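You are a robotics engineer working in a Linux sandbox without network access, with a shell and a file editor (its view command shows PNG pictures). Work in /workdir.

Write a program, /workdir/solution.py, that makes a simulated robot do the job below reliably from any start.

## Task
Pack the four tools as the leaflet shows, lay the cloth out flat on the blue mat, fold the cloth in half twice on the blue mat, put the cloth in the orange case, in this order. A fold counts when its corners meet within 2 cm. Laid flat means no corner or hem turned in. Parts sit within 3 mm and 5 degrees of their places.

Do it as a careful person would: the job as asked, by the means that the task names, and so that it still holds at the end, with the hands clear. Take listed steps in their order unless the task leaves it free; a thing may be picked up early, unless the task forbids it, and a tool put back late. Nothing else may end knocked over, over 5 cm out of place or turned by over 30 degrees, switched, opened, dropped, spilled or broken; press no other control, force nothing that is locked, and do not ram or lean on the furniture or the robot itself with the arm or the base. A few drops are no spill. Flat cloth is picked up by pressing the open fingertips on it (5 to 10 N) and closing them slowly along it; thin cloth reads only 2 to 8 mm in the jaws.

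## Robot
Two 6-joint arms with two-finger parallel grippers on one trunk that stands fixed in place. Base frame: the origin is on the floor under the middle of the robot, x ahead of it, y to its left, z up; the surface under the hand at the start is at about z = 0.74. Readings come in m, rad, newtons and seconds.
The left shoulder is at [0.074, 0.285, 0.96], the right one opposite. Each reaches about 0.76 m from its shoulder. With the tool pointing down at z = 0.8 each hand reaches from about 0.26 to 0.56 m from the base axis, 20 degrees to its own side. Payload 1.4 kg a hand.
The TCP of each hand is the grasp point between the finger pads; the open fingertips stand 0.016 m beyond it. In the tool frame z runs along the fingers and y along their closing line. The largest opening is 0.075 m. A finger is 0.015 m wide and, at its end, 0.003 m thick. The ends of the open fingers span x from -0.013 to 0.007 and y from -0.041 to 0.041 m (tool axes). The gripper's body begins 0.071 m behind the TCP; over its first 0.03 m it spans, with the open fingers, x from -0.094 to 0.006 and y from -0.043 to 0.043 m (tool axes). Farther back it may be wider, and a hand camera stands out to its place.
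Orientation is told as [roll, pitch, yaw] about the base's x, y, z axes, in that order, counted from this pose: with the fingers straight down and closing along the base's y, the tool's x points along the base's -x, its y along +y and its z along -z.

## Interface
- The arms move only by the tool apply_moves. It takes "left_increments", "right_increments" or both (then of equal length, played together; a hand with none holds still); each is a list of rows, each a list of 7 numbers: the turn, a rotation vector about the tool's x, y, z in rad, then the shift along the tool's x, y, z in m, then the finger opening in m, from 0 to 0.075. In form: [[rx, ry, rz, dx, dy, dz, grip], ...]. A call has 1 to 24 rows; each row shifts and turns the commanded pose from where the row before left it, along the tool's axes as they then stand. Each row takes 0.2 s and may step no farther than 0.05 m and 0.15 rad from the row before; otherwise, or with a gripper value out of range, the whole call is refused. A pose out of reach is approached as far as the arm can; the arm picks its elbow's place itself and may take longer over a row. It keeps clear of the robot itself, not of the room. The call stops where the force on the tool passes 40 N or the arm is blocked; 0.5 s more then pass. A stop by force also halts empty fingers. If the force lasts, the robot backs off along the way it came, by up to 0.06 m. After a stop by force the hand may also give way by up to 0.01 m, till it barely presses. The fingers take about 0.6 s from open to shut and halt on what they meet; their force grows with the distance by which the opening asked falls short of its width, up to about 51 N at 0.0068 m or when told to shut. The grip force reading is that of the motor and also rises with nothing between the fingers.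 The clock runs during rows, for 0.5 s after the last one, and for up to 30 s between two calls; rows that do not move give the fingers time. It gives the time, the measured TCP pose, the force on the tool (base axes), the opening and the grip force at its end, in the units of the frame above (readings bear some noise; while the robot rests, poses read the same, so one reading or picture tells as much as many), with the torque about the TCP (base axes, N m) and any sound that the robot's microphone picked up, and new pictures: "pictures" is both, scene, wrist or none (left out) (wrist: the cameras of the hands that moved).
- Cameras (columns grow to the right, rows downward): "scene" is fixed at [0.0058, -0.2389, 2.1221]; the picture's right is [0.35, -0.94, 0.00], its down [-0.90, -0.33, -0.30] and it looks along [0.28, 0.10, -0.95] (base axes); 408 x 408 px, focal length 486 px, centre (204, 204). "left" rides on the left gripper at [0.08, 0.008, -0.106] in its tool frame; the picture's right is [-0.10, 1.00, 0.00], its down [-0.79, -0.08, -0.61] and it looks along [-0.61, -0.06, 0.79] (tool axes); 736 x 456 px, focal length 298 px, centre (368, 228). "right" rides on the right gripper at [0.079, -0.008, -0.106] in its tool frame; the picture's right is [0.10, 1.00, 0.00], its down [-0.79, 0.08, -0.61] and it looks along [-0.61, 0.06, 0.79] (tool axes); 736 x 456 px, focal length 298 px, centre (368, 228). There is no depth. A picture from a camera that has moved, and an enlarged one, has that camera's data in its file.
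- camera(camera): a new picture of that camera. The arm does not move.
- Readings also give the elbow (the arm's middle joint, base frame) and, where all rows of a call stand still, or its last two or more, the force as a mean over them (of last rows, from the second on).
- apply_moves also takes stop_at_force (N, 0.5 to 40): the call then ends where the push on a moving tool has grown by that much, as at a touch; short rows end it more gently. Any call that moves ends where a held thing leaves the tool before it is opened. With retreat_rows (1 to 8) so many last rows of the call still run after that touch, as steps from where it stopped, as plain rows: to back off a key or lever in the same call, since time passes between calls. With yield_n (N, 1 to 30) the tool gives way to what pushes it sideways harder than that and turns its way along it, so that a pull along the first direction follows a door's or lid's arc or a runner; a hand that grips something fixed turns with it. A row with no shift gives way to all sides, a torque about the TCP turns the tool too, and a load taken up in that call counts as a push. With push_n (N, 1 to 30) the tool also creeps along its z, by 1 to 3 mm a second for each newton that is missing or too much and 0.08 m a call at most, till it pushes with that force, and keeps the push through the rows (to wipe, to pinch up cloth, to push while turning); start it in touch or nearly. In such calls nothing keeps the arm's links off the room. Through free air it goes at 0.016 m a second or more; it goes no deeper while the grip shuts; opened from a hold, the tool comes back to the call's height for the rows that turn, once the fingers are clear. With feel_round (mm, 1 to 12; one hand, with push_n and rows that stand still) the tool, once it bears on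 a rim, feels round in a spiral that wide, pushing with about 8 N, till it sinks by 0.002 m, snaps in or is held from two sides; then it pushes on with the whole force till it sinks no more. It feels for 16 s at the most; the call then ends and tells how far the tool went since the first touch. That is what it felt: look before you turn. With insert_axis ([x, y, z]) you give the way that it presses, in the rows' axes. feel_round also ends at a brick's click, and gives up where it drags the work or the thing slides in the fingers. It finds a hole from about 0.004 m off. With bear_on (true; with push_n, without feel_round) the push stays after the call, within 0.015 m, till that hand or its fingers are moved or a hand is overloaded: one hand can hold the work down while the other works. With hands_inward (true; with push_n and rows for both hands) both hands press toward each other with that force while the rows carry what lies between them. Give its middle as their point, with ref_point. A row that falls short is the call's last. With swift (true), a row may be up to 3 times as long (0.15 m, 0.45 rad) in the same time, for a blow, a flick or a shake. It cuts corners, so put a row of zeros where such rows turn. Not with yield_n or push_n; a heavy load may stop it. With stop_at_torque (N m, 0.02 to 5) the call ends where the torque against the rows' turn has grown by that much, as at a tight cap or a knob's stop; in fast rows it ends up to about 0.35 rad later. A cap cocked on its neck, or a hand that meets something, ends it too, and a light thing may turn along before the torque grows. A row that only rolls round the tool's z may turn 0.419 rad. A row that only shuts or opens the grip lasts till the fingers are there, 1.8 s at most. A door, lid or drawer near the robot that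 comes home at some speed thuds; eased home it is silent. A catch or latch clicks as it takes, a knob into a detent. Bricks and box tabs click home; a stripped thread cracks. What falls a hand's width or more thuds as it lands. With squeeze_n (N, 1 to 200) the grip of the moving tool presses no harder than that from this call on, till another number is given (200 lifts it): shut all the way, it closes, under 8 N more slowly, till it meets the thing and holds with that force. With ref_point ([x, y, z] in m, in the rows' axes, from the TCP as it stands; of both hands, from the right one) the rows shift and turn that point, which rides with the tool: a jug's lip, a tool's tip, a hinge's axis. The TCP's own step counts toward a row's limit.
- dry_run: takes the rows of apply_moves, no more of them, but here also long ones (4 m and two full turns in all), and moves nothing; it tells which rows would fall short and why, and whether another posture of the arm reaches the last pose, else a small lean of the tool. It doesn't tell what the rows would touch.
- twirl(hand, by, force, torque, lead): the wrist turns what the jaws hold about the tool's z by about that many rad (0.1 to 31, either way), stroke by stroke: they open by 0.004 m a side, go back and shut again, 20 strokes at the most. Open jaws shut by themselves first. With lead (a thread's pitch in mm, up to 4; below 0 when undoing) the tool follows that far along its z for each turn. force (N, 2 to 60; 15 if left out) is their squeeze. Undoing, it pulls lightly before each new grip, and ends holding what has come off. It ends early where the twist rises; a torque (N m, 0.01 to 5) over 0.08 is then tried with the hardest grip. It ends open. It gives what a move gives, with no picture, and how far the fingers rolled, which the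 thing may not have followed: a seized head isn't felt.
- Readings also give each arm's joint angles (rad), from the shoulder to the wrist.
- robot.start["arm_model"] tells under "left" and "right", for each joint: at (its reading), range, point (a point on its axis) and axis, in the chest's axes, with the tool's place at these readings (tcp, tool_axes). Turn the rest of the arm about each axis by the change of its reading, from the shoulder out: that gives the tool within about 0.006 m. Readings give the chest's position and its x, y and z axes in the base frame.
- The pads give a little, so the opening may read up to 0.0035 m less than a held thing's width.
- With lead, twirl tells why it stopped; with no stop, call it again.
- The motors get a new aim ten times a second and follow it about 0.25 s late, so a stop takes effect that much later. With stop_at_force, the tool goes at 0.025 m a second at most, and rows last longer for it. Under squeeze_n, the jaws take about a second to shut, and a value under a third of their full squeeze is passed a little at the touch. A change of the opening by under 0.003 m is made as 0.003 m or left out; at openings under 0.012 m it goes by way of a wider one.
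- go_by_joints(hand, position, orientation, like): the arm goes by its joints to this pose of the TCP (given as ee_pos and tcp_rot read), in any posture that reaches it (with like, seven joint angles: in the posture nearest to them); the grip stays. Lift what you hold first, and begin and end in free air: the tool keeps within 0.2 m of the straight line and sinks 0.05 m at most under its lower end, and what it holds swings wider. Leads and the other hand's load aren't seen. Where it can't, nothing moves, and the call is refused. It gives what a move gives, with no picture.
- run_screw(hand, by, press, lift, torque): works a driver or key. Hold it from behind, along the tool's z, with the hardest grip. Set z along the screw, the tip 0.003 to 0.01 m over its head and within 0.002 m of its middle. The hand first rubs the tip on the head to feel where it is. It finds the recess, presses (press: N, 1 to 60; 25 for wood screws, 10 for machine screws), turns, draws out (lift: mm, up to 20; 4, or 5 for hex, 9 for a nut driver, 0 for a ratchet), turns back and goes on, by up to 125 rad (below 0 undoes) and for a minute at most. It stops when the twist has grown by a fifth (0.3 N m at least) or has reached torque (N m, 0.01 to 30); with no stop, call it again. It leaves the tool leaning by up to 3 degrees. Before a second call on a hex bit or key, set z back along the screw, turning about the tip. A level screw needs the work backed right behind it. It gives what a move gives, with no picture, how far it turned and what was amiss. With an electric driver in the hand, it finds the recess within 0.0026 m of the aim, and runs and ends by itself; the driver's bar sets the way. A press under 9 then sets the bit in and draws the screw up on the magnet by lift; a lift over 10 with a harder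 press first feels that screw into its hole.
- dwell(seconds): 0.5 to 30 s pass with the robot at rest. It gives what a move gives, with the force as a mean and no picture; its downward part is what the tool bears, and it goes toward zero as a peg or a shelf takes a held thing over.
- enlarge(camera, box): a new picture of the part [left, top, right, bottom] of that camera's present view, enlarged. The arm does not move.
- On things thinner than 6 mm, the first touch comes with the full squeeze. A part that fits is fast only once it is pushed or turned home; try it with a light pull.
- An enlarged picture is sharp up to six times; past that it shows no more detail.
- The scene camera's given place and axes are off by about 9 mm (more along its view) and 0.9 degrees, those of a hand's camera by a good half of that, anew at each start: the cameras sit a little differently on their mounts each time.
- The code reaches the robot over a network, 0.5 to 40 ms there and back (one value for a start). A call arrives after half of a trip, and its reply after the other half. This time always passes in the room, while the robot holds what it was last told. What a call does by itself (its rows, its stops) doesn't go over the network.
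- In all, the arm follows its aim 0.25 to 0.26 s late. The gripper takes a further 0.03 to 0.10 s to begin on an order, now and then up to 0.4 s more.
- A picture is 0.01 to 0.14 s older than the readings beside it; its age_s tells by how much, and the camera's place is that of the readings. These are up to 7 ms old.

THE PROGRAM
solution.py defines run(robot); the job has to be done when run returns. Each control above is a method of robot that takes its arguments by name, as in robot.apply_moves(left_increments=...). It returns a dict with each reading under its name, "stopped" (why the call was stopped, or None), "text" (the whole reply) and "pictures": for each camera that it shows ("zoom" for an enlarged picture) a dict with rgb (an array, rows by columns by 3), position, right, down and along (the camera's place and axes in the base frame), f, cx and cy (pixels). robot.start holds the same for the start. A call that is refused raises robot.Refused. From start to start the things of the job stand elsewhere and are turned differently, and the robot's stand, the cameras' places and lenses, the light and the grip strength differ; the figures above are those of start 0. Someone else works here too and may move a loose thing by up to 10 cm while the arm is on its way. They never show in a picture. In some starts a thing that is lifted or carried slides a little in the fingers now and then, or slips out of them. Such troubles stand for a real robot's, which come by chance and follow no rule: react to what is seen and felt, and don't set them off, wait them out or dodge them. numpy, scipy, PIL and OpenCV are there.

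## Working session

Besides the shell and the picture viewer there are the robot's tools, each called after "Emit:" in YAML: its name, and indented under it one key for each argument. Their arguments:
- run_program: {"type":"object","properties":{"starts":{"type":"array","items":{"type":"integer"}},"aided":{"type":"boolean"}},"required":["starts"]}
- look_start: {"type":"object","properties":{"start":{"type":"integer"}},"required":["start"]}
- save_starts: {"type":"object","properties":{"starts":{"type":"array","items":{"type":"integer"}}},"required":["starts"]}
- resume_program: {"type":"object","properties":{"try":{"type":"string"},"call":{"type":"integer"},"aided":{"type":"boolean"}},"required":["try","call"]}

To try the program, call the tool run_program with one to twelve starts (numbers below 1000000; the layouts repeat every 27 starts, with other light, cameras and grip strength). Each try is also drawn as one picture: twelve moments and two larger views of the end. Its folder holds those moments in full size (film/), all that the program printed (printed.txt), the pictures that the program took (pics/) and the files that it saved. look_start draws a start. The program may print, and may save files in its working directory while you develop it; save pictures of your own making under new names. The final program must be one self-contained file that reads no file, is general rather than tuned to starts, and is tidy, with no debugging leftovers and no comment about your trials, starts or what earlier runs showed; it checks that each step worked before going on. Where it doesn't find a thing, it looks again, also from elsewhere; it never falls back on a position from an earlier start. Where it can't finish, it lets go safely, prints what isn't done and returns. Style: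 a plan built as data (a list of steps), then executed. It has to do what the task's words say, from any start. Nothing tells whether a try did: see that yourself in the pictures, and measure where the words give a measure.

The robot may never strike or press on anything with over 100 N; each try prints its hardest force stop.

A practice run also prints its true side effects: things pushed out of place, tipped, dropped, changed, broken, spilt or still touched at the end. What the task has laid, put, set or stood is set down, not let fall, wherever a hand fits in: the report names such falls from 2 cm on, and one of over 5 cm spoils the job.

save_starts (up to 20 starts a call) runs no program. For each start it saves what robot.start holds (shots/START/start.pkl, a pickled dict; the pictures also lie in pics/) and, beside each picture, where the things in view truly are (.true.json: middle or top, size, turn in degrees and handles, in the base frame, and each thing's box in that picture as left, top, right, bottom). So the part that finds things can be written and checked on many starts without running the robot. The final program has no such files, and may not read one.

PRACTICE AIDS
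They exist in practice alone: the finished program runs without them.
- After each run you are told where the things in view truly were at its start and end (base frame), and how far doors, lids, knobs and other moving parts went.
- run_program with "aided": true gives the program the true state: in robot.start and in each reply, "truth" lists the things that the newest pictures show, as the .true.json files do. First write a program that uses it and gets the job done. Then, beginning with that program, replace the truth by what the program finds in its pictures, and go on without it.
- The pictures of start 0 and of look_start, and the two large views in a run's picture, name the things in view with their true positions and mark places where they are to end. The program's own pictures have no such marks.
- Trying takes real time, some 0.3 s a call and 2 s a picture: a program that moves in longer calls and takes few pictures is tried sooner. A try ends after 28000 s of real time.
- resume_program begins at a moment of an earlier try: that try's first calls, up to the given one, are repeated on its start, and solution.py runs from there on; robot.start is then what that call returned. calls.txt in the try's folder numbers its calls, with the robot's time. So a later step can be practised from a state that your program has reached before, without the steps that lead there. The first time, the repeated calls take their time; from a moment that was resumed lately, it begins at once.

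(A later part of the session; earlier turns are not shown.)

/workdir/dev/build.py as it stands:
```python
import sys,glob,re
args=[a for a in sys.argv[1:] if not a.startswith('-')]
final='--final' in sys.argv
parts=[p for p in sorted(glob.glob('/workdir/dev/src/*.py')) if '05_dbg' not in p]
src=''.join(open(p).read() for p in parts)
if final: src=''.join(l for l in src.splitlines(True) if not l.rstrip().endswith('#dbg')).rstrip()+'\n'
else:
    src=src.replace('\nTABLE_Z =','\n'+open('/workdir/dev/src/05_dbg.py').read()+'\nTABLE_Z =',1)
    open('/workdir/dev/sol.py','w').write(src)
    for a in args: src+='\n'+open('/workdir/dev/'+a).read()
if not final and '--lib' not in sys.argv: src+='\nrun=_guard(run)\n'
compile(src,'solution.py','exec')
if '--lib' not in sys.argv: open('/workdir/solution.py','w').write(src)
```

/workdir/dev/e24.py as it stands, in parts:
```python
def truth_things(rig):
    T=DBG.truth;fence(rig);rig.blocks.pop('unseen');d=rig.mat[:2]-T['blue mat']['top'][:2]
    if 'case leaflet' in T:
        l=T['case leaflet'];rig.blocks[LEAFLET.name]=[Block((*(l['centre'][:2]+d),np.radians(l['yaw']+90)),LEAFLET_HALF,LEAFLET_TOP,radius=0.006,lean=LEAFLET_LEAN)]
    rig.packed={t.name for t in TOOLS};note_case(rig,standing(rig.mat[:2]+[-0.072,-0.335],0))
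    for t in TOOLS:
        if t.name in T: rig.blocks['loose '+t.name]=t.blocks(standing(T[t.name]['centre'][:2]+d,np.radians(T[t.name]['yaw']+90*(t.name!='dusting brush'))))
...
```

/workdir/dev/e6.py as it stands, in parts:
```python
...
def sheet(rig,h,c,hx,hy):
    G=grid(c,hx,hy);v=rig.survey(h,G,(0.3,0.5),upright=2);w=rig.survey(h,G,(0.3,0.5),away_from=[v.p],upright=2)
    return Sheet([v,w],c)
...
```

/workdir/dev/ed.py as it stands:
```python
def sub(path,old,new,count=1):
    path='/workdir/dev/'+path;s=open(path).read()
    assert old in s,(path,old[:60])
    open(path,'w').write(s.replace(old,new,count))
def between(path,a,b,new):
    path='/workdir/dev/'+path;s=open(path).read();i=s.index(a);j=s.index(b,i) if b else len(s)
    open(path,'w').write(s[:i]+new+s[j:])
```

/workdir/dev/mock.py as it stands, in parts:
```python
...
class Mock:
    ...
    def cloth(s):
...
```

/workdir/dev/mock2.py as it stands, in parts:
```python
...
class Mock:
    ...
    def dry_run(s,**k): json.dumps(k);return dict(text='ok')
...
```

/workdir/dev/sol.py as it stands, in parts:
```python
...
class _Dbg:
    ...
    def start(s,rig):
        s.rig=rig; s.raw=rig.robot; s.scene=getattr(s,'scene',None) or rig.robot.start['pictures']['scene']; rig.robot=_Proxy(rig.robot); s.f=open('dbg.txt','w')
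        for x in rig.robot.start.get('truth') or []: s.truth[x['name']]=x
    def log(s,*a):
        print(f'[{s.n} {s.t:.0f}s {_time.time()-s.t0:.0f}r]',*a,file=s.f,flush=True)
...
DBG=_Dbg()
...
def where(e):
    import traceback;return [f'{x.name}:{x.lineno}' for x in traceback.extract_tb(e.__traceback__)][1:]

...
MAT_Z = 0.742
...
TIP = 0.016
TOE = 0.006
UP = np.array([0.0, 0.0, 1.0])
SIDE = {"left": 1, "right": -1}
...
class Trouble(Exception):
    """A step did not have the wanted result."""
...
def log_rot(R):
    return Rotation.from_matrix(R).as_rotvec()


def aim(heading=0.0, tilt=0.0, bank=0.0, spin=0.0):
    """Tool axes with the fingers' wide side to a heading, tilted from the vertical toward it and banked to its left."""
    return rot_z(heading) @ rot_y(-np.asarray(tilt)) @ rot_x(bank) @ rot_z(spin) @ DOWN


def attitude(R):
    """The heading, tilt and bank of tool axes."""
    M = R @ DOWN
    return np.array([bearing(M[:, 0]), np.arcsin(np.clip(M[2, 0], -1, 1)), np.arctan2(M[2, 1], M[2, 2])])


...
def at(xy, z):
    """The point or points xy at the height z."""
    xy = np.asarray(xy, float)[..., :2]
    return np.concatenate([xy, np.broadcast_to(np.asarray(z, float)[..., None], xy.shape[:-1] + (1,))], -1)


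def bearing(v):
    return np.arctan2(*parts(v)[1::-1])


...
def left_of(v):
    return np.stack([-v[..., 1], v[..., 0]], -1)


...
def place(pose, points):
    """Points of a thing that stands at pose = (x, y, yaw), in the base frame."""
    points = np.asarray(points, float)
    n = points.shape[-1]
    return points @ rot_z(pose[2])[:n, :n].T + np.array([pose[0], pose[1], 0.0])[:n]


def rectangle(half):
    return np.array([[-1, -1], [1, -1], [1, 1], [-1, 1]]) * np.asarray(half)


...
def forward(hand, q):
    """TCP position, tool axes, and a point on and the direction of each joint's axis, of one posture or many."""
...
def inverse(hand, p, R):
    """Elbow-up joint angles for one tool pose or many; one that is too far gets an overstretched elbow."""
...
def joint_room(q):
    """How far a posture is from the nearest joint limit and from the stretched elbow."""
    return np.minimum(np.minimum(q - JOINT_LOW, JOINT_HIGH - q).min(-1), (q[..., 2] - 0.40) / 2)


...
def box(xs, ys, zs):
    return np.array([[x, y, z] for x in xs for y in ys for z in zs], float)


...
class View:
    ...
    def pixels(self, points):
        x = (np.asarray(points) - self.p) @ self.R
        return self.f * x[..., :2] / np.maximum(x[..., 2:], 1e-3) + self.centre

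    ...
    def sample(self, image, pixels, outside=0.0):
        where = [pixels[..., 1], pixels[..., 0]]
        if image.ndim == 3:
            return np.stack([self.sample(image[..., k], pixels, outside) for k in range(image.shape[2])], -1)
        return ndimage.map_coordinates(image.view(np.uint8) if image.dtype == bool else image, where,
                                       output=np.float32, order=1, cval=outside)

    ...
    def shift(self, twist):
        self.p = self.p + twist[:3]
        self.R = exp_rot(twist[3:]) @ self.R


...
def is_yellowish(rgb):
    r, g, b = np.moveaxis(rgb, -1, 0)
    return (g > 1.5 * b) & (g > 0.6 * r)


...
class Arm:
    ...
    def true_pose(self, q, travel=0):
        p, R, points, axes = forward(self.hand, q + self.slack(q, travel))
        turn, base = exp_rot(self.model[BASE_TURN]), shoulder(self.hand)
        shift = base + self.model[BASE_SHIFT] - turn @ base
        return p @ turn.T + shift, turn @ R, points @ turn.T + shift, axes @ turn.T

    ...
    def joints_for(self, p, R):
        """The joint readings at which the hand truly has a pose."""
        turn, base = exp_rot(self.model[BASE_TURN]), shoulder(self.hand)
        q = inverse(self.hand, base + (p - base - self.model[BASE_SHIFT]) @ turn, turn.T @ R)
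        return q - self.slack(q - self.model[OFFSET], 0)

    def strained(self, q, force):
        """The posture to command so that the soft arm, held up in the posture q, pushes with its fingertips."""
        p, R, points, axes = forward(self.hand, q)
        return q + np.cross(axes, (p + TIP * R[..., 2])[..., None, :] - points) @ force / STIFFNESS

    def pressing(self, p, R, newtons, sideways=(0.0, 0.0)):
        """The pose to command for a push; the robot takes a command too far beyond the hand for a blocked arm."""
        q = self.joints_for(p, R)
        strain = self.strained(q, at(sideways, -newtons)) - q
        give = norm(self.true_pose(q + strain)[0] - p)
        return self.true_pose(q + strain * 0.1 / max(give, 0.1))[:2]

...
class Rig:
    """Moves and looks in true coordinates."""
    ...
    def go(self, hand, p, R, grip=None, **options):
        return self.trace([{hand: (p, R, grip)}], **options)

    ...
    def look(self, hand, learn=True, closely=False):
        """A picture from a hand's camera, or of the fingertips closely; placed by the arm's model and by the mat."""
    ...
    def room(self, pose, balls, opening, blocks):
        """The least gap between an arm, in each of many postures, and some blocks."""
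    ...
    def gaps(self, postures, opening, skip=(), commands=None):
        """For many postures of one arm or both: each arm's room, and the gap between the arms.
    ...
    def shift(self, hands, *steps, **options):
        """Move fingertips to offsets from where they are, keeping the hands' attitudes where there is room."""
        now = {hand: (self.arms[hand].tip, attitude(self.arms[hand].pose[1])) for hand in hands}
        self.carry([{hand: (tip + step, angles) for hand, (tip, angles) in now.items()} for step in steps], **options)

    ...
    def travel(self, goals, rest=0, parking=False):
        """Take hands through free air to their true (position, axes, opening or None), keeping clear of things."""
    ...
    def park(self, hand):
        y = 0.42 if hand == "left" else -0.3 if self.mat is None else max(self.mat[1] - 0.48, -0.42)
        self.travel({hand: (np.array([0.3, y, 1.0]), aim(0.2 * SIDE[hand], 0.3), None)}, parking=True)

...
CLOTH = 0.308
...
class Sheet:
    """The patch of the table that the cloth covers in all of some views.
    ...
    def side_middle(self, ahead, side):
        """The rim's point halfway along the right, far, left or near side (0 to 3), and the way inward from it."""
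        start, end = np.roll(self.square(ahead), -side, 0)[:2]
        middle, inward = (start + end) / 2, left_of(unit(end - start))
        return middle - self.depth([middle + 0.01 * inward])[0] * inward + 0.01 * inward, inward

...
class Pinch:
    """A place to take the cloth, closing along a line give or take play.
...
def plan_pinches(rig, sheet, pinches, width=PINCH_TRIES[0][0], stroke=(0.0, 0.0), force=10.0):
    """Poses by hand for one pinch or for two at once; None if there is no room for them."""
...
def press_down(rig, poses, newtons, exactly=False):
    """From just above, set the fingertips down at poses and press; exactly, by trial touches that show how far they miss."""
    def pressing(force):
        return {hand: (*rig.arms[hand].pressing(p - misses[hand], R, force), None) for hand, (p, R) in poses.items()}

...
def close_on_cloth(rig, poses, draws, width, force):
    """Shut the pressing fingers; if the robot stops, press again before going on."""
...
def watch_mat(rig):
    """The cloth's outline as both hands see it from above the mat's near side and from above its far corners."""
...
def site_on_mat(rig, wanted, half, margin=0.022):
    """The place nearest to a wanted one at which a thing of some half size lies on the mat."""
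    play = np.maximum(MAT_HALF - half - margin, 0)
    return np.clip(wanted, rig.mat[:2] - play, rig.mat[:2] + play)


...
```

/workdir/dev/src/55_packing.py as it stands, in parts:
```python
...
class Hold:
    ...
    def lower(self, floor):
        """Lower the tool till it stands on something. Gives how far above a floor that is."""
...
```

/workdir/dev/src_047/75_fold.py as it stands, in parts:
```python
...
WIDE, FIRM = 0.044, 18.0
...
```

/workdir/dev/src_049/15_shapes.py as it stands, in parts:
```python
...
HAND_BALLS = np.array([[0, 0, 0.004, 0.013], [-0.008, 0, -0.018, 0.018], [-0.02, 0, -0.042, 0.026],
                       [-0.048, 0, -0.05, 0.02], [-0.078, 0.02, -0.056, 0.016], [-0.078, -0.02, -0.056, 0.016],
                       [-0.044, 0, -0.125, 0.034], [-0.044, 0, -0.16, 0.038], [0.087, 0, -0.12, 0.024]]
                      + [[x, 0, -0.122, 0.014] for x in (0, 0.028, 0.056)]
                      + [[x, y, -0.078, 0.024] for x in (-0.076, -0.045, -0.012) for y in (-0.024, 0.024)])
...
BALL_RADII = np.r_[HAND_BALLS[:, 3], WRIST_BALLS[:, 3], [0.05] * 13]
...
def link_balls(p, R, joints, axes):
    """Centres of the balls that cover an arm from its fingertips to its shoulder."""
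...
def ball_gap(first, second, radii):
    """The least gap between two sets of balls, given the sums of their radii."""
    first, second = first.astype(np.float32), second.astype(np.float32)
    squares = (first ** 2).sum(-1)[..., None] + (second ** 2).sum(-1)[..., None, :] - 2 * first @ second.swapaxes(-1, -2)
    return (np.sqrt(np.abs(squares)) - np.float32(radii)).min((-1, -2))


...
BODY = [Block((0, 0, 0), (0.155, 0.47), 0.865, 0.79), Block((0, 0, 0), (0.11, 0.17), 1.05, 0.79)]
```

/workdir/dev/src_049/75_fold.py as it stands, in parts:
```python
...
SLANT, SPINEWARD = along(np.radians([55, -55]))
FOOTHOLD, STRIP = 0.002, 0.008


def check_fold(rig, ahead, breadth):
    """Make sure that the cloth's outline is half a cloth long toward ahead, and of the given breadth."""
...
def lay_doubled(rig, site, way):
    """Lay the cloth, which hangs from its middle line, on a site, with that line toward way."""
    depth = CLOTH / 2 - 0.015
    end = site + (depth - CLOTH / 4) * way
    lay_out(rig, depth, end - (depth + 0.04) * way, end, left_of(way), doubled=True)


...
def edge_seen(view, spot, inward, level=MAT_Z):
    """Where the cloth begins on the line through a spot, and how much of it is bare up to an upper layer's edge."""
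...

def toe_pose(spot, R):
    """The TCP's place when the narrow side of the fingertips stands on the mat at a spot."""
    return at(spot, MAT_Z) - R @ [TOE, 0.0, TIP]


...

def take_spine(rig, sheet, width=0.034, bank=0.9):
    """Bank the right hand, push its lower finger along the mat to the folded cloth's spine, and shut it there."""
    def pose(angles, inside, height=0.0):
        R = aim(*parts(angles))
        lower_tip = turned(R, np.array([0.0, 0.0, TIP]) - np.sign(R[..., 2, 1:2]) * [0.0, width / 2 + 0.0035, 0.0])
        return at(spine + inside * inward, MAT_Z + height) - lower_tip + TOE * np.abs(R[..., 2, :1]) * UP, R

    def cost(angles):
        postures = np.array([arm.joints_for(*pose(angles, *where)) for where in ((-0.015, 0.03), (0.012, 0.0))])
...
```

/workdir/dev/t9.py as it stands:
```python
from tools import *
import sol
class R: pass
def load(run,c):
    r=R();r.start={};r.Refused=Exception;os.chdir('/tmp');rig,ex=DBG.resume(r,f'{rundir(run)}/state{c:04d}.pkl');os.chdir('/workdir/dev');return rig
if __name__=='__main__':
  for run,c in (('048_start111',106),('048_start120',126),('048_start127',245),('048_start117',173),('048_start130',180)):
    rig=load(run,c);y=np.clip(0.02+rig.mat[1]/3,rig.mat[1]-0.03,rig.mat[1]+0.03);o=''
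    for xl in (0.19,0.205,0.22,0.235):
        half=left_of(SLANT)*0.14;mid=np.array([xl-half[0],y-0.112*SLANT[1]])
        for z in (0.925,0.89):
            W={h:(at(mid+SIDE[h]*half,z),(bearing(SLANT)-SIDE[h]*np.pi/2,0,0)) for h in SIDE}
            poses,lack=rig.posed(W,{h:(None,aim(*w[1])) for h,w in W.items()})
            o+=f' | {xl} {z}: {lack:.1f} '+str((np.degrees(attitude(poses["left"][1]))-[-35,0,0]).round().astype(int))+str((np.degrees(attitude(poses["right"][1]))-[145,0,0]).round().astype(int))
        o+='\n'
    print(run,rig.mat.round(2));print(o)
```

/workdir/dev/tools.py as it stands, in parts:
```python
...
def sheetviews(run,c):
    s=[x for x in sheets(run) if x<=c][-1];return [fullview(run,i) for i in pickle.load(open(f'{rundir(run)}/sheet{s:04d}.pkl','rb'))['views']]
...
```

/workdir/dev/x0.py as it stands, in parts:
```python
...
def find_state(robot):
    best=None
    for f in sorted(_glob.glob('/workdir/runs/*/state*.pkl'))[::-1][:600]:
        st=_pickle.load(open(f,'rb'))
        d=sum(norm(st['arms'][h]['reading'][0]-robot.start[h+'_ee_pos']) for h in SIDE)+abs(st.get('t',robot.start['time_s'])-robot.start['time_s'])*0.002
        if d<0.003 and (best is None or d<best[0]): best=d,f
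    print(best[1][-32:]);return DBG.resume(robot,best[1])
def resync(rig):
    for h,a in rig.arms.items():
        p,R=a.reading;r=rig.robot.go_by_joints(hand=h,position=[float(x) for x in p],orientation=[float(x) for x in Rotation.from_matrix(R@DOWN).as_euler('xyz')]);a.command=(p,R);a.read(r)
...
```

```bash
cd /workdir/dev; python - <<'E'
from ed import *
p='src/75_fold.py'
sub(p,'FOOTHOLD, STRIP = 0.002, 0.008\n','')
between(p,'def toe_pose(spot, R):','def take_spine','''class Stance:
    """Open fingertips that stand at the cloth's rim and close along it. Their toe is the side that faces outward."""

    def __init__(self, rig, hand, spot, inward):
        self.rig, self.hand, self.arm, self.spot, self.inward = rig, hand, rig.arms[hand], spot, inward

    def toe_offset(self, R):
        """The way from the TCP to the toe, or to the point under it if the heel is lower."""
        toe = -np.sign(R[:2, 0] @ self.inward) * TOE
        return R @ [toe, 0.0, TIP] - max(2 * toe * R[2, 0], 0) * UP

    @property
    def toe(self):
        return self.arm.pose[0] + self.toe_offset(self.arm.pose[1])

    def pose(self, toe, R):
        return at(toe, MAT_Z) - self.toe_offset(R), R

    def sight(self):
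        """How far the toe stands inside the rim, and how far the upper layer ends inside it."""
        toe = self.toe
        rim, bare = edge_seen(self.rig.look(self.hand, closely=True), toe[:2], self.inward, toe[2] - 0.001)
        DBG.log("toe", self.hand, np.round([(toe[:2] - rim) @ self.inward, (toe[:2] - self.spot) @ left_of(self.inward), (rim - self.spot) @ self.inward, bare, toe[2] - MAT_Z], 4) * 1000, np.round(np.degrees(attitude(self.arm.pose[1]))))  #dbg
        return (toe[:2] - rim) @ self.inward, bare

    def take(self, R, newtons, depth, layered=False):
        """From above, set the toe down at a depth inside the rim, or inside the upper layer's edge."""
        target = edge_seen(self.rig.look(self.hand, learn=False), self.spot, self.inward)[0] + depth * self.inward
        for _ in range(6):
            press_down(self.rig, {self.hand: self.pose(target, R)}, newtons)
            inside, bare = self.sight()
            error = np.array([inside - depth - layered * bare, (self.toe[:2] - self.spot) @ left_of(self.inward)])
            if abs(error[0]) < 0.0018 and abs(error[1]) < 0.003:
                return inside
            target = target - 0.75 * np.clip(error, -0.012, 0.012) @ [self.inward, left_of(self.inward)]
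        raise Trouble("the fingers find no footing at the cloth's rim")

    def step_on_lower_layer(self, on_heel, on_toe):
        """Draw the upper layer back with the heel till the toe is over the lower one, and rock onto the toe."""
        inside = self.take(on_heel, 5.0, -0.004, layered=True)
        target = self.toe[:2]
        for _ in range(6):
            if inside > 0.0015:
                break
            target = target + (0.0035 - inside) * self.inward
            self.rig.go(self.hand, *self.arm.pressing(*self.pose(target, on_heel), 5.0, 2.0 * self.inward), step=0.005, rest=1)
            inside = self.sight()[0]
        DBG.cloth("bared")  #dbg
        self.rig.go(self.hand, *self.arm.pressing(*self.pose(self.toe[:2], on_toe), FIRM), rows=5, rest=1)
        if self.sight()[0] < 0.0003:
            raise Trouble("the lower layer could not be bared")


def fold_again(rig):
    """Lift the doubled cloth by its short middle line and lay it down in four layers.

    A pinch takes only the layer that it stands on and what lies above, so one hand must stand on the lower layer.
    """
    edge, crease = (Stance(rig, hand, *rig.sheet.side_middle(SLANT, side)) for hand, side in (("right", 3), ("left", 1)))
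    poses = plan_pinches(rig, rig.sheet, [
        Pinch(stance.hand, stance.spot + 0.01 * stance.inward, left_of(stance.inward), weight * stance.inward, play=0.1, leeway=0.0, tilt=tilt)
        for stance, weight, tilt in ((edge, 9, 0.15), (crease, 3, 0.5))], WIDE, force=FIRM)
    if poses is None:
        raise Trouble("the hands have no room at the doubled cloth")
    on_heel, (p, R) = aim(attitude(poses["right"][1])[0], -0.1), poses["left"]
    rig.travel({"right": (edge.pose(edge.spot, on_heel)[0] + 0.035 * UP, on_heel, WIDE),
                "left": (p + at(-0.075 * crease.inward, 0.05), R, WIDE)}, rest=1)
    edge.step_on_lower_layer(on_heel, poses["right"][1])
    rig.go("left", p + 0.03 * UP, R, rest=1)
    crease.take(R, FIRM, 0.003)
    close_on_cloth(rig, poses, dict.fromkeys(poses, np.zeros(3)), WIDE, FIRM)
    rig.shift(SIDE, 0.025 * UP, step=0.02, rest=1)
    view = rig.look("right", learn=False)
    beneath = place((*edge.spot, bearing(edge.inward)), box(np.linspace(0.012, 0.022, 5), np.linspace(-0.015, 0.015, 9), (MAT_Z,)))
    left_behind = view.sample(is_yellowish(view.rgb), view.pixels(beneath)).mean()
    DBG.log("beneath", round(left_behind, 2), [arm.opening for arm in rig.arms.values()]); DBG.cloth("pinched"); rig.look("left", learn=False)  #dbg
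    if left_behind > 0.75 or not all(arm.holding for arm in rig.arms.values()):
        raise Trouble("the doubled cloth could not be pinched")
    lay_doubled(rig, site_on_mat(rig, [max(rig.mat[0] - 0.06, 0.355), 0.02 + 0.7 * rig.mat[1]], CLOTH / 4 + 0.03), SPINEWARD)
    rig.shift(SIDE, np.zeros(3), grip=0.026, rows=2, rest=1)
    rig.shift(SIDE, 0.07 * UP, step=0.018)
    check_fold(rig, SPINEWARD, CLOTH / 2)


''')
E
cat > e30.py <<'E'
def run(robot):
    rig,extra=find_state(robot);resync(rig)
    truth_things(rig) if 0 else None
    rig.sheet=watch_mat(rig);DBG.cloth("flat0");DBG.cloth("once")
    try: fold_again(rig)
    except Trouble as t: DBG.log("TROUBLE",t,where(t));print(t);DBG.cloth("failed")
E
python build.py x0.py e30.py; sed -n 1,60p mock.py | cut -c1-170
```

```text
"""Kinematic stand-in: perfect tracking, flat-shaded pictures. Only for catching slips in the code."""
import sys,os,pickle,glob,json,runpy,time,copy
import numpy as np,cv2
from scipy.spatial.transform import Rotation
import sol as S
def truths(n):
    T={}
    for f in glob.glob(f'/workdir/shots/{n}/pics/*.true.json'):
        j=json.load(open(f));j=j if isinstance(j,list) else j.get('things',j)
        for x in j: T[x['name']]=x
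    m=T['blue mat']['top']
    T.setdefault('case leaflet',dict(name='case leaflet',size=[0.42,0.193,0.265],centre=[m[0]+0.34,m[1],0.87],yaw=-90))
    T.setdefault('service case',dict(name='service case',size=[0,0,0.036],centre=[m[0]-0.035,m[1]-0.335,0.758],yaw=-90))
    return T
class Refused(Exception): pass
class Mock:
    Refused=Refused
    def __init__(s,n,aided=True):
        s.start=pickle.load(open(f'/workdir/shots/{n}/start.pkl','rb'));s.T=truths(n);s.t=0;s.aided=aided
        s.arm={h:S.Arm(h,s.start) for h in S.SIDE};s.cmd={h:s.arm[h].reading for h in S.SIDE};s.w={h:0.075 for h in S.SIDE};s.extra=None
        if aided: s.start['truth']=list(s.T.values())
    def pose(s,h):
        p,R=s.cmd[h];a=s.arm[h]
        if len(getattr(s,'held',{}))==2 and s.w['left']==s.w['right']==0:
            d=s.cmd[S.OTHER[h]][0]-p;p=p+S.unit(d)*max(S.norm(d)-0.29,0)/2
        q=S.inverse(h,p,R)
        q0=q;f=0
        for _ in range(12):
            tp,tR,pts,ax=a.true_pose(q);tip=tp+0.016*tR[:,2];low=tip[2]-0.006*abs(tR[2,0])
            if f==0 and low>=0.7418: break
            J=np.cross(ax,tip-pts)[:,2];f=f+0.7*(0.742-low)/(J*J/S.STIFFNESS).sum();q=q+0.7*(q0+J/S.STIFFNESS*f-q)
        return S.forward(h,q)[:2]
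    def reply(s):
        r=dict(stopped=None,time_s=s.t,text='',pictures={})
        if s.aided: r['truth']=list(s.T.values())
        for h in s.cmd:
            p,R=s.pose(h);q=S.inverse(h,p,R)
            r.update({h+'_ee_pos':list(p),h+'_tcp_rot':list(Rotation.from_matrix(R@S.DOWN).as_euler('xyz')),h+'_contact_force':[0,0,0],h+'_opening':max(s.w[h],s.tool[2] i
        return r
    def apply_moves(s,left_increments=None,right_increments=None,**k):
        if left_increments and right_increments: assert len(left_increments)==len(right_increments)
        f=3 if k.get('swift') else 1
        for h,rows in(('left',left_increments),('right',right_increments)):
            if rows is None: continue
            assert 1<=len(rows)<=24;json.dumps(rows);json.dumps(k)
            for r in rows:
                assert S.norm(np.array(r[:3]))<=0.15*f and S.norm(np.array(r[3:6]))<=0.05*f and 0<=r[6]<=0.075,r
                p,R=s.cmd[h];s.cmd[h]=(p+R@r[3:6],R@S.exp_rot(r[:3]));s.w[h]=r[6]
                if S.joint_room(S.inverse(h,*s.cmd[h]))<-0.01: print('MOCK: out of reach',h,np.round(s.cmd[h][0],3))
        s.cloth()
        s.t+=0.5+0.2*len(left_increments or right_increments)
        return s.reply()
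    def things(s):
        T=s.T
        if not hasattr(s,'P'):
            s.P={t.name:S.standing(T.get(t.name,dict(centre=[0.6,-0.5]))['centre'][:2],np.radians(T.get(t.name,dict(yaw=0))['yaw']+90*(t.name!='dusting brush'))) for t in
            s.P['service case']=S.standing(np.array(T['service case']['centre'][:2])-[0.037,0],0);s.P['case leaflet']=S.standing(T['case leaflet']['centre'][:2],np.radian
        a=s.arm['right'];hand=a.true_pose(S.inverse('right',*s.cmd['right']))[:2]
        if s.tool and s.w['right']>0:
            p,R=s.P[s.tool[0]];s.P[s.tool[0]]=(S.at(p,max(p[2],0.744 if p[1]<s.P['service case'][0][1]+0.1 else 0.742)),R);s.tool=None
```

```bash
cd /workdir/dev; tail -22 mock.py | cut -c1-200; time python mock.py 048_start111:127 2>&1 | tail; grep -vE "register|viewp|settle" /tmp/mock/dbg.txt | cut -c1-150 | tail -32
```

```text
        if s.w[h]==0 and 0.76<a.tip[2]<0.78: im[v.shadow([S.at(a.tip[:2]+S.rectangle([0.03,0.03]),S.MAT_Z)])]=(40,90,160)
        s.things()
        for sh,col in((S.LEAFLET,(170,80,30)),(S.CASE,(170,80,30)),*sorted(zip(S.TOOLS,((20,45,100),(130,30,25),(30,90,45),(60,35,100))),key=lambda x:-S.norm(s.P[x[0].name][0]-p))):
            for c,*solids in sh.layers: im[np.all([v.shadow([S.carried(x,*s.P[sh.name])]) for x in solids],0)]=col if c else (70,70,70)
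        if 'cloth' in s.T and np.mean(s.T['cloth']['own_corners'],0)[1]<s.P['service case'][0][1]+0.1: im[v.shadow([np.array(s.T['cloth']['own_corners'])])]=(200,180,40)
        if s.extra: s.extra(v,im)
        im[v.shadow(a.solids(False))]=50
        return pic
    def camera(s,camera): return dict(pictures={camera:s.render(camera)})
    def enlarge(s,camera,box): return dict(pictures={'zoom':s.render(camera,box)})
def mock_of(n):
    if ':' not in n: return Mock(int(n))
    r,c=n.split(':');m=Mock(int(r.split('start')[1]));st=pickle.load(open(f'/workdir/runs/{r}/state{int(c):04d}.pkl','rb'));m.T.update(st['truth'])
    for h,d in st['arms'].items(): m.cmd[h]=d['command'];m.w[h]=d['grip'];m.arm[h].model=d['model'];m.start[h+'_ee_pos']=d['reading'][0]
    if os.environ.get('RECT'): x0,x1,y0,y1=map(float,os.environ['RECT'].split(','));m.T['cloth']=dict(m.T['cloth'],own_corners=[[x0,y0,.744],[x1,y0,.744],[x1,y1,.744],[x0,y1,.744]])
    if m.T['cloth']['lies_open']<0.35 and not os.environ.get('RECT'): m.T['cloth']=dict(m.T['cloth'],own_corners=S.at(S.place([*m.T['cloth']['centre'][:2],-0.785],S.rectangle([0.076,0.076])),0.744).to
    m.start['time_s']=m.t=st.get('t',0);m.start['truth']=list(m.T.values());return m
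if __name__=='__main__':
    os.makedirs('/tmp/mock',exist_ok=True);os.chdir('/tmp/mock')
    for n in sys.argv[1:]:
        for f in glob.glob('/tmp/mock/*'): os.remove(f)
        t=time.time();m=mock_of(n);runpy.run_path('/workdir/solution.py')['run'](m);print(n,'sim',round(m.t),'cpu',round(time.time()-t))
  File "/workdir/dev/mock.py", line 120, in <module>
    t=time.time();m=mock_of(n);runpy.run_path('/workdir/solution.py')['run'](m);print(n,'sim',round(m.t),'cpu',round(time.time()-t))
                    ~~~~~~~^^^
  File "/workdir/dev/mock.py", line 111, in mock_of
    r,c=n.split(':');m=Mock(int(r.split('start')[1]));st=pickle.load(open(f'/workdir/runs/{r}/state{int(c):04d}.pkl','rb'));m.T.update(st['truth'])
                       ~~~~^^^^^^^^^^^^^^^^^^^^^^^^^^
  File "/workdir/dev/mock.py", line 19, in __init__
    s.start=pickle.load(open(f'/workdir/shots/{n}/start.pkl','rb'));s.T=truths(n);s.t=0;s.aided=aided
                        ~~~~^^^^^^^^^^^^^^^^^^^^^^^^^^^^^^^^^^^^^^
FileNotFoundError: [Errno 2] No such file or directory: '/workdir/shots/111/start.pkl'
real	0m0.347s
user	0m0.495s
sys	0m0.044s
grep: /tmp/mock/dbg.txt: No such file or directory
```

```bash
cd /workdir/dev; sed -i "s/m=Mock(int(r.split('start')\[1\]));/m=Mock(int(r.split('start')[1])%27);/" mock.py; time python mock.py 048_start111:127 2>&1 | tail -5; grep -vE "register|viewp|settle" /tmp/mock/dbg.txt | cut -c1-150 | tail -32
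```

```text
/runs/048_start111/state0127.pkl
EXC Trouble('the cloth is not in view') [89, 2633, 2068, 2088, 2046, 1714]
048_start111:127 sim 244 cpu 2
[145 238s 2r] travel ['left'] 0.0 0.013 0.034
[147 239s 2r] travel ['right'] 0.0 0.048 0.069
[148 240s 2r] travel ['left'] 0.0 0.013 0.034
[150 242s 2r] travel ['left'] 0.0 0.019 0.04
[152 244s 2r] Traceback (most recent call last):
  File "/workdir/solution.py", line 2066, in watch_mat
    return complete_sheet(rig, views, SIDE)
  File "/workdir/solution.py", line 2046, in complete_sheet
    sheet = Sheet(views)
  File "/workdir/solution.py", line 1714, in __init__
    raise Trouble("the cloth is not in view")
<run_path>.Trouble: the cloth is not in view

During handling of the above exception, another exception occurred:

Traceback (most recent call last):
  File "/workdir/solution.py", line 89, in run
    try: f(robot)
         ~^^^^^^^
  File "/workdir/solution.py", line 2633, in run
    rig.sheet=watch_mat(rig);DBG.cloth("flat0");DBG.cloth("once")
              ~~~~~~~~~^^^^^
  File "/workdir/solution.py", line 2068, in watch_mat
    return find_cloth(rig)
  File "/workdir/solution.py", line 2088, in find_cloth
    return complete_sheet(rig, [view, rig.survey(hand, spots, (0.3, 0.5), upright=2, away_from=[view.p])], [hand])
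  File "/workdir/solution.py", line 2046, in complete_sheet
    sheet = Sheet(views)
  File "/workdir/solution.py", line 1714, in __init__
    raise Trouble("the cloth is not in view")
<run_path>.Trouble: the cloth is not in view

real	0m2.582s
user	0m2.655s
sys	0m0.117s
```

```bash
cd /workdir/dev; grep -n "def cloth" -A24 mock.py | cut -c1-230; grep -n "def render" -A12 mock.py | cut -c1-200 | grep -n cloth
```

```text
66:    def cloth(s):
67-        s.things()
68-        r=s.reply();[a.read(r) for a in s.arm.values()];tip={h:s.arm[h].tip for h in S.SIDE};st=s.__dict__.setdefault('held',{})
69-        if 'cloth' not in s.T or os.environ.get('RECT'): return
70-        def put(c): s.T['cloth']=dict(s.T['cloth'],own_corners=S.at(np.array(c),0.744).tolist())
71-        C=np.array(s.T['cloth']['own_corners'])[:,:2];gone=[h for h in st if s.w[h]>0]
72-        for h in S.SIDE:
73-            if s.w[h]==0 and tip[h][2]<0.76 and h not in st: st[h]=[tip[h],0]
74-            if h in st: st[h][1]=max(st[h][1],tip[h][2]);s.top=max(getattr(s,'top',0),tip[h][2])
75-        if list(st)==['left'] and s.w['left']==0 and st['left'][1]>1.1 and tip['left'][2]<0.8: put(tip['left'][:2]+[[0,0],[-0.03,-0.27],[-0.1,-0.31],[-0.14,-0.24]]) if not getattr(s,'drawn',0) else 0;s.drawn=1
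76-        if len(st)==2 and 0.002<s.w['left']<0.005: pass
77-        if s.w["left"]==s.w["right"]==0.07 and tip['left'][2]<0.75: put((C.min(0)+C.max(0))/2+S.rectangle([0.154,0.154]))
78-        if gone:
79-            mid=sum(tip[h] for h in gone)[:2]/len(gone);d=mid-sum(st[h][0] for h in gone)[:2]/len(gone);lo,hi=C.min(0),C.max(0);c=(lo+hi)/2
80-            ln=S.unit((tip['left']-tip['right'])[:2]);rect=lambda m,w,hf:put(S.place([*m,S.bearing(w)],S.rectangle(hf)))
81-            if gone==['right'] and 'left' in st and st['left'][1]>1.1 and st['right'][1]>0.9:
82-                put([tip['left'][:2],tip['right'][:2],*[(tip['left']+tip['right'])[:2]/2+[0.2,e] for e in(0,0.001)]]);del st['right'];return
83-            if len(gone)==2 and st['left'][1]>1.0: put(mid+S.rectangle([0.145,0.154])+[0.135 if mid[0]<0.4 else -0.135,0])
84-            elif len(gone)==2 and st['left'][1]<0.8: pass
85-            elif len(gone)==2 and st['left'][1]>0.9: w=-S.left_of(ln);rect(mid-0.065*w,w,[0.077,0.154 if S.norm(tip['left']-tip['right'])>0.2 else 0.077])
86-            elif gone==['right'] and st['right'][1]>0.79: put(np.array(s.T['service case']['centre'][:2])+[-0.037,0]+S.rectangle([0.075,0.075]))
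87-            st.clear()
88-    def go_by_joints(s,hand,position,orientation,like=None):
89-        s.cmd[hand]=(np.array(position),Rotation.from_euler('xyz',orientation).as_matrix()@S.DOWN);return s.reply()
90-    def dry_run(s,**k): json.dumps(k);return dict(text='ok')
7:98-        if 'cloth' in s.T: im[v.shadow([np.array(s.T['cloth']['own_corners'])])]=(200,180,40)
12:103-        if 'cloth' in s.T and np.mean(s.T['cloth']['own_corners'],0)[1]<s.P['service case'][0][1]+0.1: im[v.shadow([np.array(s.T['cloth']['own_corners'])])]=(200,180,40)
```

```bash
cd /workdir/dev; sed -i "s/m.arm\[h\].model=d\['model'\];/m.arm[h].model=d['model'];m.arm[h].gain=d['gain'];m.arm[h].mount=d['mount'];/" mock.py; sed -n 91,99p mock.py | cut -c1-250; python - <<'E'
import pickle
st=pickle.load(open('/workdir/runs/048_start111/state0127.pkl','rb'));print(st['truth']['cloth'],st['rig']['mat'],st['arms']['left']['gain'])
E
```

```text
    def dwell(s,seconds): s.t+=seconds;return s.reply()
    def render(s,h,win=None):
        if h=='scene': return s.start['pictures']['scene']
        a=s.arm[h];a.read(s.reply());p,R,_=a.camera(a.q,a.travel);f,cx,cy=297.6,368,228
        if win is not None: k=736/(win[2]-win[0]);f,cx,cy=f*k,(cx-win[0])*k,(cy-win[1])*k
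        pic=dict(rgb=np.full((456,736,3),150,np.uint8),f=f,cx=cx,cy=cy,position=p,right=R[:,0],down=R[:,1],along=R[:,2]);v=S.View(pic,1.0);im=pic['rgb']
        im[v.shadow([S.at(S.rectangle(S.MAT_HALF)+s.T['blue mat']['top'][:2],S.MAT_Z)])]=(40,90,160)
        if 'cloth' in s.T: im[v.shadow([np.array(s.T['cloth']['own_corners'])])]=(200,180,40)
        if s.w[h]==0 and 0.76<a.tip[2]<0.78: im[v.shadow([S.at(a.tip[:2]+S.rectangle([0.03,0.03]),S.MAT_Z)])]=(40,90,160)
{'name': 'cloth', 'centre': [0.376, 0.07, 0.744], 'corners': [[0.201, 0.091, 0.748], [0.477, -0.073, 0.743], [0.545, 0.059, 0.754], [0.287, 0.224, 0.743]], 'top_z': 0.755, 'own_corners': [[0.201, 0.091, 0.748], [0.471, -0.072, 0.743], [0.477, -0.073, 0.743], [0.211, 0.091, 0.743]], 'lies_open': 0.51} [0.34735739 0.11355406 0.01254838] [1.0022522 1.0112612 0.9870968]
```

```bash
cd /workdir/dev; python - <<'E'
from ed import *
sub('mock.py',"    m.start['time_s']=m.t=","    if 0.45<m.T['cloth']['lies_open']<0.56: m.T['cloth']=dict(m.T['cloth'],own_corners=S.at(S.place([*m.T['cloth']['centre'][:2],0.96],S.rectangle([0.077,0.154])),0.744).tolist())\n    m.start['time_s']=m.t=")
E
time python mock.py 048_start111:127 2>&1 | tail -5; grep -vE "register|viewp|settle|pressed" /tmp/mock/dbg.txt | cut -c1-130 | tail -32
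```

```text
/runs/048_start111/state0127.pkl
048_start111:127 sim 263 cpu 6
[129 219s 0r] travel ['left', 'right'] 0.0 0.01 0.031
[132 223s 1r] travel ['left', 'right'] 0.0 0.004 0.025
[135 226s 1r] cloth flat0 [[458, -81, 744], [546, 45, 744], [294, 221, 744], [206, 95, 744]] 0.51 0.755
[135 226s 1r] cloth once [[458, -81, 744], [546, 45, 744], [294, 221, 744], [206, 95, 744]] 0.51 0.755
[135 226s 1r] plan [[56.0, 31.0], [-124.0, 26.0]] 0.12 0.24
[135 226s 2r] travel ['right', 'left'] 0.37 0.004 0.0
[137 230s 2r] line [3.2, 3.2] 0.0 0.0
[139 232s 2r] line [3.2, 3.2] 0.0 0.0
[139 232s 2r] toe right [-6.6 -0.7 -0.4  0.  -0.1] [56. -6.  0.]
[141 234s 2r] line [3.2, 3.2] 0.0 0.0
[141 234s 2r] toe right [-4.6 -0.3 -0.5  0.  -0.1] [56. -6.  0.]
[143 235s 2r] line [3.2, 3.2] 0.0 0.0
[143 235s 2r] toe right [18.2 -1.6 -0.6  0.  -0.1] [56. -3. -0.]
[143 235s 2r] cloth bared [[458, -81, 744], [546, 45, 744], [294, 221, 744], [206, 95, 744]] 0.51 0.755
[145 237s 2r] line [3.2, 3.2] 0.0 0.0
[145 237s 2r] toe right [18.2 -1.5 -0.7  0.   2. ] [56. 31. -0.]
[147 238s 2r] line [3.2, 3.2] 0.001 0.0
[149 240s 2r] line [3.2, 3.2] 0.0 0.0
[149 240s 2r] toe left [  3.  -11.6   6.2   0.    0.1] [-122.   27.   -3.]
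[151 243s 2r] line [3.2, 3.2] 0.0 0.0
[151 243s 2r] toe left [ 3.  -2.9  6.1  0.   0.1] [-122.   27.   -3.]
[152 244s 2r] shut {'right': (0.002, [-0.0, -0.0, 2.0]), 'left': (0.002, [-11.0, 4.0, 0.0])}
[154 246s 2r] beneath 0.0 [0.002, 0.002]
[154 246s 2r] cloth pinched [[458, -81, 744], [546, 45, 744], [294, 221, 744], [206, 95, 744]] 0.51 0.755
[156 249s 3r] cloth hung [[458, -81, 744], [546, 45, 744], [294, 221, 744], [206, 95, 744]] 0.51 0.755
[157 252s 4r] cloth laid [[458, -81, 744], [546, 45, 744], [294, 221, 744], [206, 95, 744]] 0.51 0.755
[159 255s 5r] travel ['left', 'right'] 0.58 -0.002 0.019
[162 259s 5r] travel ['left', 'right'] 0.0 0.001 0.022
[165 262s 6r] cloth twice [[246, 122, 744], [334, -5, 744], [461, 84, 744], [373, 210, 744]] 0.51 0.755
[166 263s 6r] checkpoint 166 sheet_views
[166 263s 6r] sides [148 149 145 150] [-2 -2 -1 -2] [3 3 3 3] 0.243 [0.352 0.104]
real	0m6.035s
user	0m6.139s
sys	0m0.104s
```

```bash
cd /workdir/dev; cat > t22.py <<'E'
from tools import *
from t9 import load
rig=load('048_start111',127)
S=Sheet(sheetviews('048_start111',127))
(e,ie),(c,ic)=S.side_middle(SLANT,3),S.side_middle(SLANT,1)
P={'right':Pinch('right',e+0.01*ie,left_of(ie)),'left':Pinch('left',c+0.01*ic,left_of(ic))}
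for F in (18,10):
 for tr in (-0.1,0.1,0.25,0.4,0.55):
  row=[]
  for tl in (0.2,0.45,0.65,0.85):
    po={};co={}
    for h,t,w in (('right',tr,ie),('left',tl,ic)):
        p,R=P[h].pose(P[h].spot,bearing(w),t);a=rig.arms[h];q=a.joints_for(np.array([p+0.035*UP,p]),R);po[h]=q;co[h]=np.concatenate([q[:1],a.strained(q[1:],-F*UP)])
    g=rig.gaps(po,0.044,(),co).min(0);row.append(f"{np.round(g*1000).astype(int)} {[round(joint_room(q).min(),2) for q in co.values()]}")
  print(F,tr,*row,sep=' | ')
E
python t22.py; grep -n "HAND_BALLS =" -B3 -A8 src/15_shapes.py
```

```text
18 | -0.1 | [ 46  -2 -57] [0.34, 0.42] | [ 60  -2 -35] [0.34, 0.27] | [ 39  -2 -18] [0.34, 0.14] | [10 -2 -8] [0.34, -0.03]
18 | 0.1 | [ 46  -3 -46] [0.53, 0.42] | [ 60  -3 -22] [0.53, 0.27] | [39 -3 -3] [0.53, 0.14] | [10 -3 17] [0.53, -0.03]
18 | 0.25 | [ 46   2 -32] [0.65, 0.42] | [60  2 -8] [0.65, 0.27] | [39  2 13] [0.65, 0.14] | [10  2 34] [0.65, -0.03]
18 | 0.4 | [ 46   8 -20] [0.75, 0.42] | [60  8  7] [0.75, 0.27] | [39  8 27] [0.75, 0.14] | [10  8 48] [0.75, -0.03]
18 | 0.55 | [46 12 -4] [0.85, 0.42] | [60 12 23] [0.85, 0.27] | [39 12 43] [0.85, 0.14] | [10 12 63] [0.85, -0.03]
10 | -0.1 | [ 46  -2 -57] [0.34, 0.42] | [ 60  -2 -35] [0.34, 0.27] | [ 39  -2 -18] [0.34, 0.14] | [10 -2 -8] [0.34, -0.03]
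10 | 0.1 | [ 46  -3 -46] [0.53, 0.42] | [ 60  -3 -22] [0.53, 0.27] | [39 -3 -3] [0.53, 0.14] | [10 -3 17] [0.53, -0.03]
10 | 0.25 | [ 46   3 -32] [0.65, 0.42] | [60  3 -8] [0.65, 0.27] | [39  3 13] [0.65, 0.14] | [10  3 34] [0.65, -0.03]
10 | 0.4 | [ 46  11 -20] [0.75, 0.42] | [60 11  7] [0.75, 0.27] | [39 11 27] [0.75, 0.14] | [10 11 48] [0.75, -0.03]
10 | 0.55 | [46 12 -4] [0.85, 0.42] | [60 12 23] [0.85, 0.27] | [39 12 43] [0.85, 0.14] | [10 12 63] [0.85, -0.03]
12-             box((-0.075, -0.013), (-0.031, 0.031), (-0.098, -0.200))]
13-HAND_CAMERA = [box((0.005, 0.070), (-0.014, 0.014), (-0.112, -0.130)),
14-               box((0.066, 0.104), (-0.029, 0.029), (-0.098, -0.138))]
15:HAND_BALLS = np.array([[0, 0, 0.004, 0.013], [-0.008, 0, -0.018, 0.018], [-0.02, 0, -0.042, 0.026],
16-                       [-0.048, 0, -0.05, 0.02], [-0.078, 0.02, -0.056, 0.016], [-0.078, -0.02, -0.056, 0.016],
17-                       [-0.044, 0, -0.125, 0.034], [-0.044, 0, -0.16, 0.038], [0.087, 0, -0.12, 0.024]]
18-                      + [[x, 0, -0.122, 0.014] for x in (0, 0.028, 0.056)]
19-                      + [[x, y, -0.078, 0.024] for x in (-0.076, -0.045, -0.012) for y in (-0.024, 0.024)])
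20-WRIST_BALLS = np.array([[-0.039, 0, 0, 0.046], [0, 0, 0, 0.038], [0, 0, 0.04, 0.035]]
21-                       + [[x, y, 0.07, 0.024] for x, y in ((0.016, 0), (-0.016, 0), (0, 0.016), (0, -0.016))])
22-BALL_RADII = np.r_[HAND_BALLS[:, 3], WRIST_BALLS[:, 3], [0.05] * 13]
23-HAND_CORNERS = np.vstack([box((-0.094, 0.008), (-0.05, 0.05), (-0.05,)), HAND_CAMERA[1]])
```

```bash
cd /workdir/dev; cat > t23.py <<'E'
from tools import *
from t9 import load
for run,c0 in (('048_start111',127),('048_start129',205),('048_start114',127),('048_start127',266)):
 rig=load(run,c0)
 S=Sheet(sheetviews(run,c0));(e,ie)=S.side_middle(SLANT,3);a=rig.arms['right'];print(run,rig.mat,e)
 for tr in (-0.1,0.1,0.25,0.55):
    p,R=Pinch('right',e,left_of(ie)).pose(e,bearing(ie),tr);q=a.joints_for(np.array([p+0.035*UP,p]),R);pose=a.true_pose(q);rk=forward('right',q);true,told=link_balls(*pose),link_balls(*rk);n=len(HAND_BALLS)
    own=np.concatenate([told[:, -6:], rk[2][:, :1], rk[2][:, :1] - 0.08 * UP], 1)
    d={k:rig.room(pose,true,0.044,b).min() for k,b in {**rig.blocks,'body':BODY}.items()};d['bodytold']=rig.room(rk,told,0.044,BODY).min();d['own']=ball_gap(told[:, :n], own, BALL_RADII[:n, None] + 0.045).min()
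    print(tr,{k:int(v*1000) for k,v in d.items() if v<0.03},np.degrees(q[1]).round())
E
python t23.py; grep -n "^BODY" -A5 src/15_shapes.py
```

```text
048_start111 [0.347 0.114 0.013] [0.327 0.006]
-0.1 {'body': -2, 'bodytold': 0} [50. 58. 69. 57. 91. -9.]
0.1 {'body': -1, 'bodytold': 0} [49. 47. 89. 36. 89. -9.]
0.25 {'body': 6, 'bodytold': 8} [ 48.  40. 102.  22.  87.  -9.]
0.55 {'service case': 12, 'body': 22, 'bodytold': 25} [ 47.  31. 124.  -8.  84.  -9.]
048_start129 [0.461 0.063 0.003] [ 0.405 -0.026]
-0.1 {'body': 26, 'bodytold': 29} [ 40.  69.  48.  69.  91. -19.]
0.1 {'body': 21, 'bodytold': 23} [ 39.  55.  75.  46.  88. -20.]
0.25 {'body': 23, 'bodytold': 24} [ 38.  47.  90.  31.  86. -20.]
0.55 {'service case': 12} [ 36.  37. 113.   0.  80. -20.]
048_start114 [0.418 0.015 0.011] [ 0.365 -0.046]
-0.1 {'body': 15, 'bodytold': 16} [ 42.  56.  74.  58.  93. -11.]
0.1 {'body': 18, 'bodytold': 18} [ 41.  45.  93.  39.  91. -12.]
0.25 {'body': 24, 'bodytold': 25} [ 40.  39. 105.  25.  88. -13.]
0.55 {} [ 38.  30. 126.  -4.  83. -13.]
048_start127 [ 0.363 -0.085  0.018] [ 0.334 -0.126]
-0.1 {} [ 36.  42. 102.  43.  92. -19.]
0.1 {} [ 34.  33. 116.  27.  88. -20.]
0.25 {} [ 32.  28. 126.  15.  85. -22.]
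0.55 {} [ 27.  21. 144. -12.  77. -23.]
84:BODY = [Block((0, 0, 0), (0.155, 0.47), 0.865, 0.79), Block((0, 0, 0), (0.11, 0.17), 1.05, 0.79)]
85-
```

```bash
cd /workdir/dev; cat > e31.py <<'E'
def run(robot):
    rig=Rig(robot);rig.park('left');a=rig.arms['right']
    for x,y in ((0.33,0.0),(0.30,0.02),(0.28,0.05),(0.26,0.08),(0.33,0.08),(0.25,0.12)):
        o=[]
        for t in (0.25,-0.1,-0.3):
            R=aim(0.96,t);p=np.array([x,y,0.76]);p0,R0=a.command;p1=p+0.2*UP
            rows=[np.r_[log_rot(R0.T@R),R0.T@(p1-p0),0.044].tolist(),np.r_[0,0,0,R.T@(p-p1),0.044].tolist()]
            r=robot.dry_run(right_increments=rows);q=inverse('right',p,R);rk=forward('right',q[None])
            o.append((t,int(rig.room(rk,link_balls(*rk),0.044,BODY)[0]*1000),round(joint_room(q),2),r['text'][-90:].replace('\n',' ')))
        print(x,y,*o,sep='\n  ')
E
python build.py x0.py e31.py
```

```text
(no output)
```

Emit:
run_program:
  starts: [3]
  aided: true

```text
start 3: the program ran to its end; ended at 2 s after 19 calls; force stops 0; side effects: none; picture: runs/050_start3/film.png
truly, at the start (base frame, m): screen spray middle [0.679, -0.375, 0.793], turned 37.0 degrees; module puller middle [0.414, -0.425, 0.772], turned -51.0 degrees; dusting brush middle [0.527, -0.386, 0.785], turned 127.0 degrees; pocket torch middle [0.65, -0.131, 0.782], turned -123.0 degrees; cloth middle [0.403, 0.462, 0.76], its own corners [[0.29, 0.493, 0.741], [0.358, 0.43, 0.741], [0.481, 0.432, 0.741], [0.425, 0.594, 0.751]], 25% lying open; blue mat top [0.36, 0.11, 0.742], turned -90.0 degrees; orange case top [0.288, -0.225, 0.744], turned -90.0 degrees; service case middle [0.325, -0.225, 0.758], turned -90.0 degrees; brush holder middle [0.52, -0.195, 0.749], turned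 -90.0 degrees
truly, at the end (base frame, m): screen spray middle [0.679, -0.375, 0.793], turned 37.0 degrees; module puller middle [0.414, -0.425, 0.772], turned -51.0 degrees; dusting brush middle [0.527, -0.386, 0.785], turned 127.0 degrees; pocket torch middle [0.65, -0.131, 0.782], turned -123.0 degrees; cloth middle [0.403, 0.462, 0.76], its own corners [[0.29, 0.493, 0.741], [0.358, 0.43, 0.741], [0.481, 0.432, 0.741], [0.425, 0.594, 0.751]], 25% lying open; blue mat top [0.36, 0.11, 0.742], turned -90.0 degrees; orange case top [0.288, -0.225, 0.744], turned -90.0 degrees; service case middle [0.325, -0.225, 0.758], turned -90.0 degrees; brush holder middle [0.52, -0.195, 0.749], turned -90.0 degrees; scrap tray middle [0.38, 0.695, 0.755], turned -90.0 degrees
0.33
  0.0
  (0.25, 9, 0.69, 'every row is in reach')
  (-0.1, 2, 0.42, 'oulder); short by 0.037 m and 0.175 rad; another posture of the arm reaches the last pose)')
  (-0.3, 11, 0.16, 'oulder); short by 0.099 m and 0.471 rad; another posture of the arm reaches the last pose)')
0.3
  0.02
  (0.25, 1, 0.7, 'every row is in reach')
  (-0.1, -8, 0.44, 'houlder); short by 0.036 m and 0.14 rad; another posture of the arm reaches the last pose)')
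  (-0.3, 1, 0.18, 'oulder); short by 0.099 m and 0.419 rad; another posture of the arm reaches the last pose)')
0.28
  0.05
  (0.25, -9, 0.67, 'every row is in reach')
  (-0.1, -15, 0.38, 'oulder); short by 0.049 m and 0.175 rad; another posture of the arm reaches the last pose)')
  (-0.3, -5, 0.07, 'oulder); short by 0.121 m and 0.454 rad; another posture of the arm reaches the last pose)')
0.26
  0.08
  (0.25, -21, 0.62, 'every row is in reach')
  (-0.1, -22, 0.31, 'oulder); short by 0.065 m and 0.209 rad; another posture of the arm reaches the last pose)')
  (-0.3, -13, -0.17, 'from here; it does with the tool turned by [0.244, 0.035, -0.052] rad about the base axes)')
0.33
  0.08
  (0.25, -13, 0.5, 'every row is in reach')
  (-0.1, 2, -0.01, 'oulder); short by 0.104 m and 0.349 rad; another posture of the arm reaches the last pose)')
  (-0.3, 3, -0.47, 'e from here; it does with the tool turned by [0.209, -0.157, 0.0] rad about the base axes)')
0.25
  0.12
  (0.25, -36, 0.52, 'every row is in reach')
  (-0.1, -24, 0.09, 'oulder); short by 0.099 m and 0.279 rad; another posture of the arm reaches the last pose)')
  (-0.3, -21, -0.41, 'from here; it does with the tool turned by [0.244, 0.035, -0.052] rad about the base axes)')
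```

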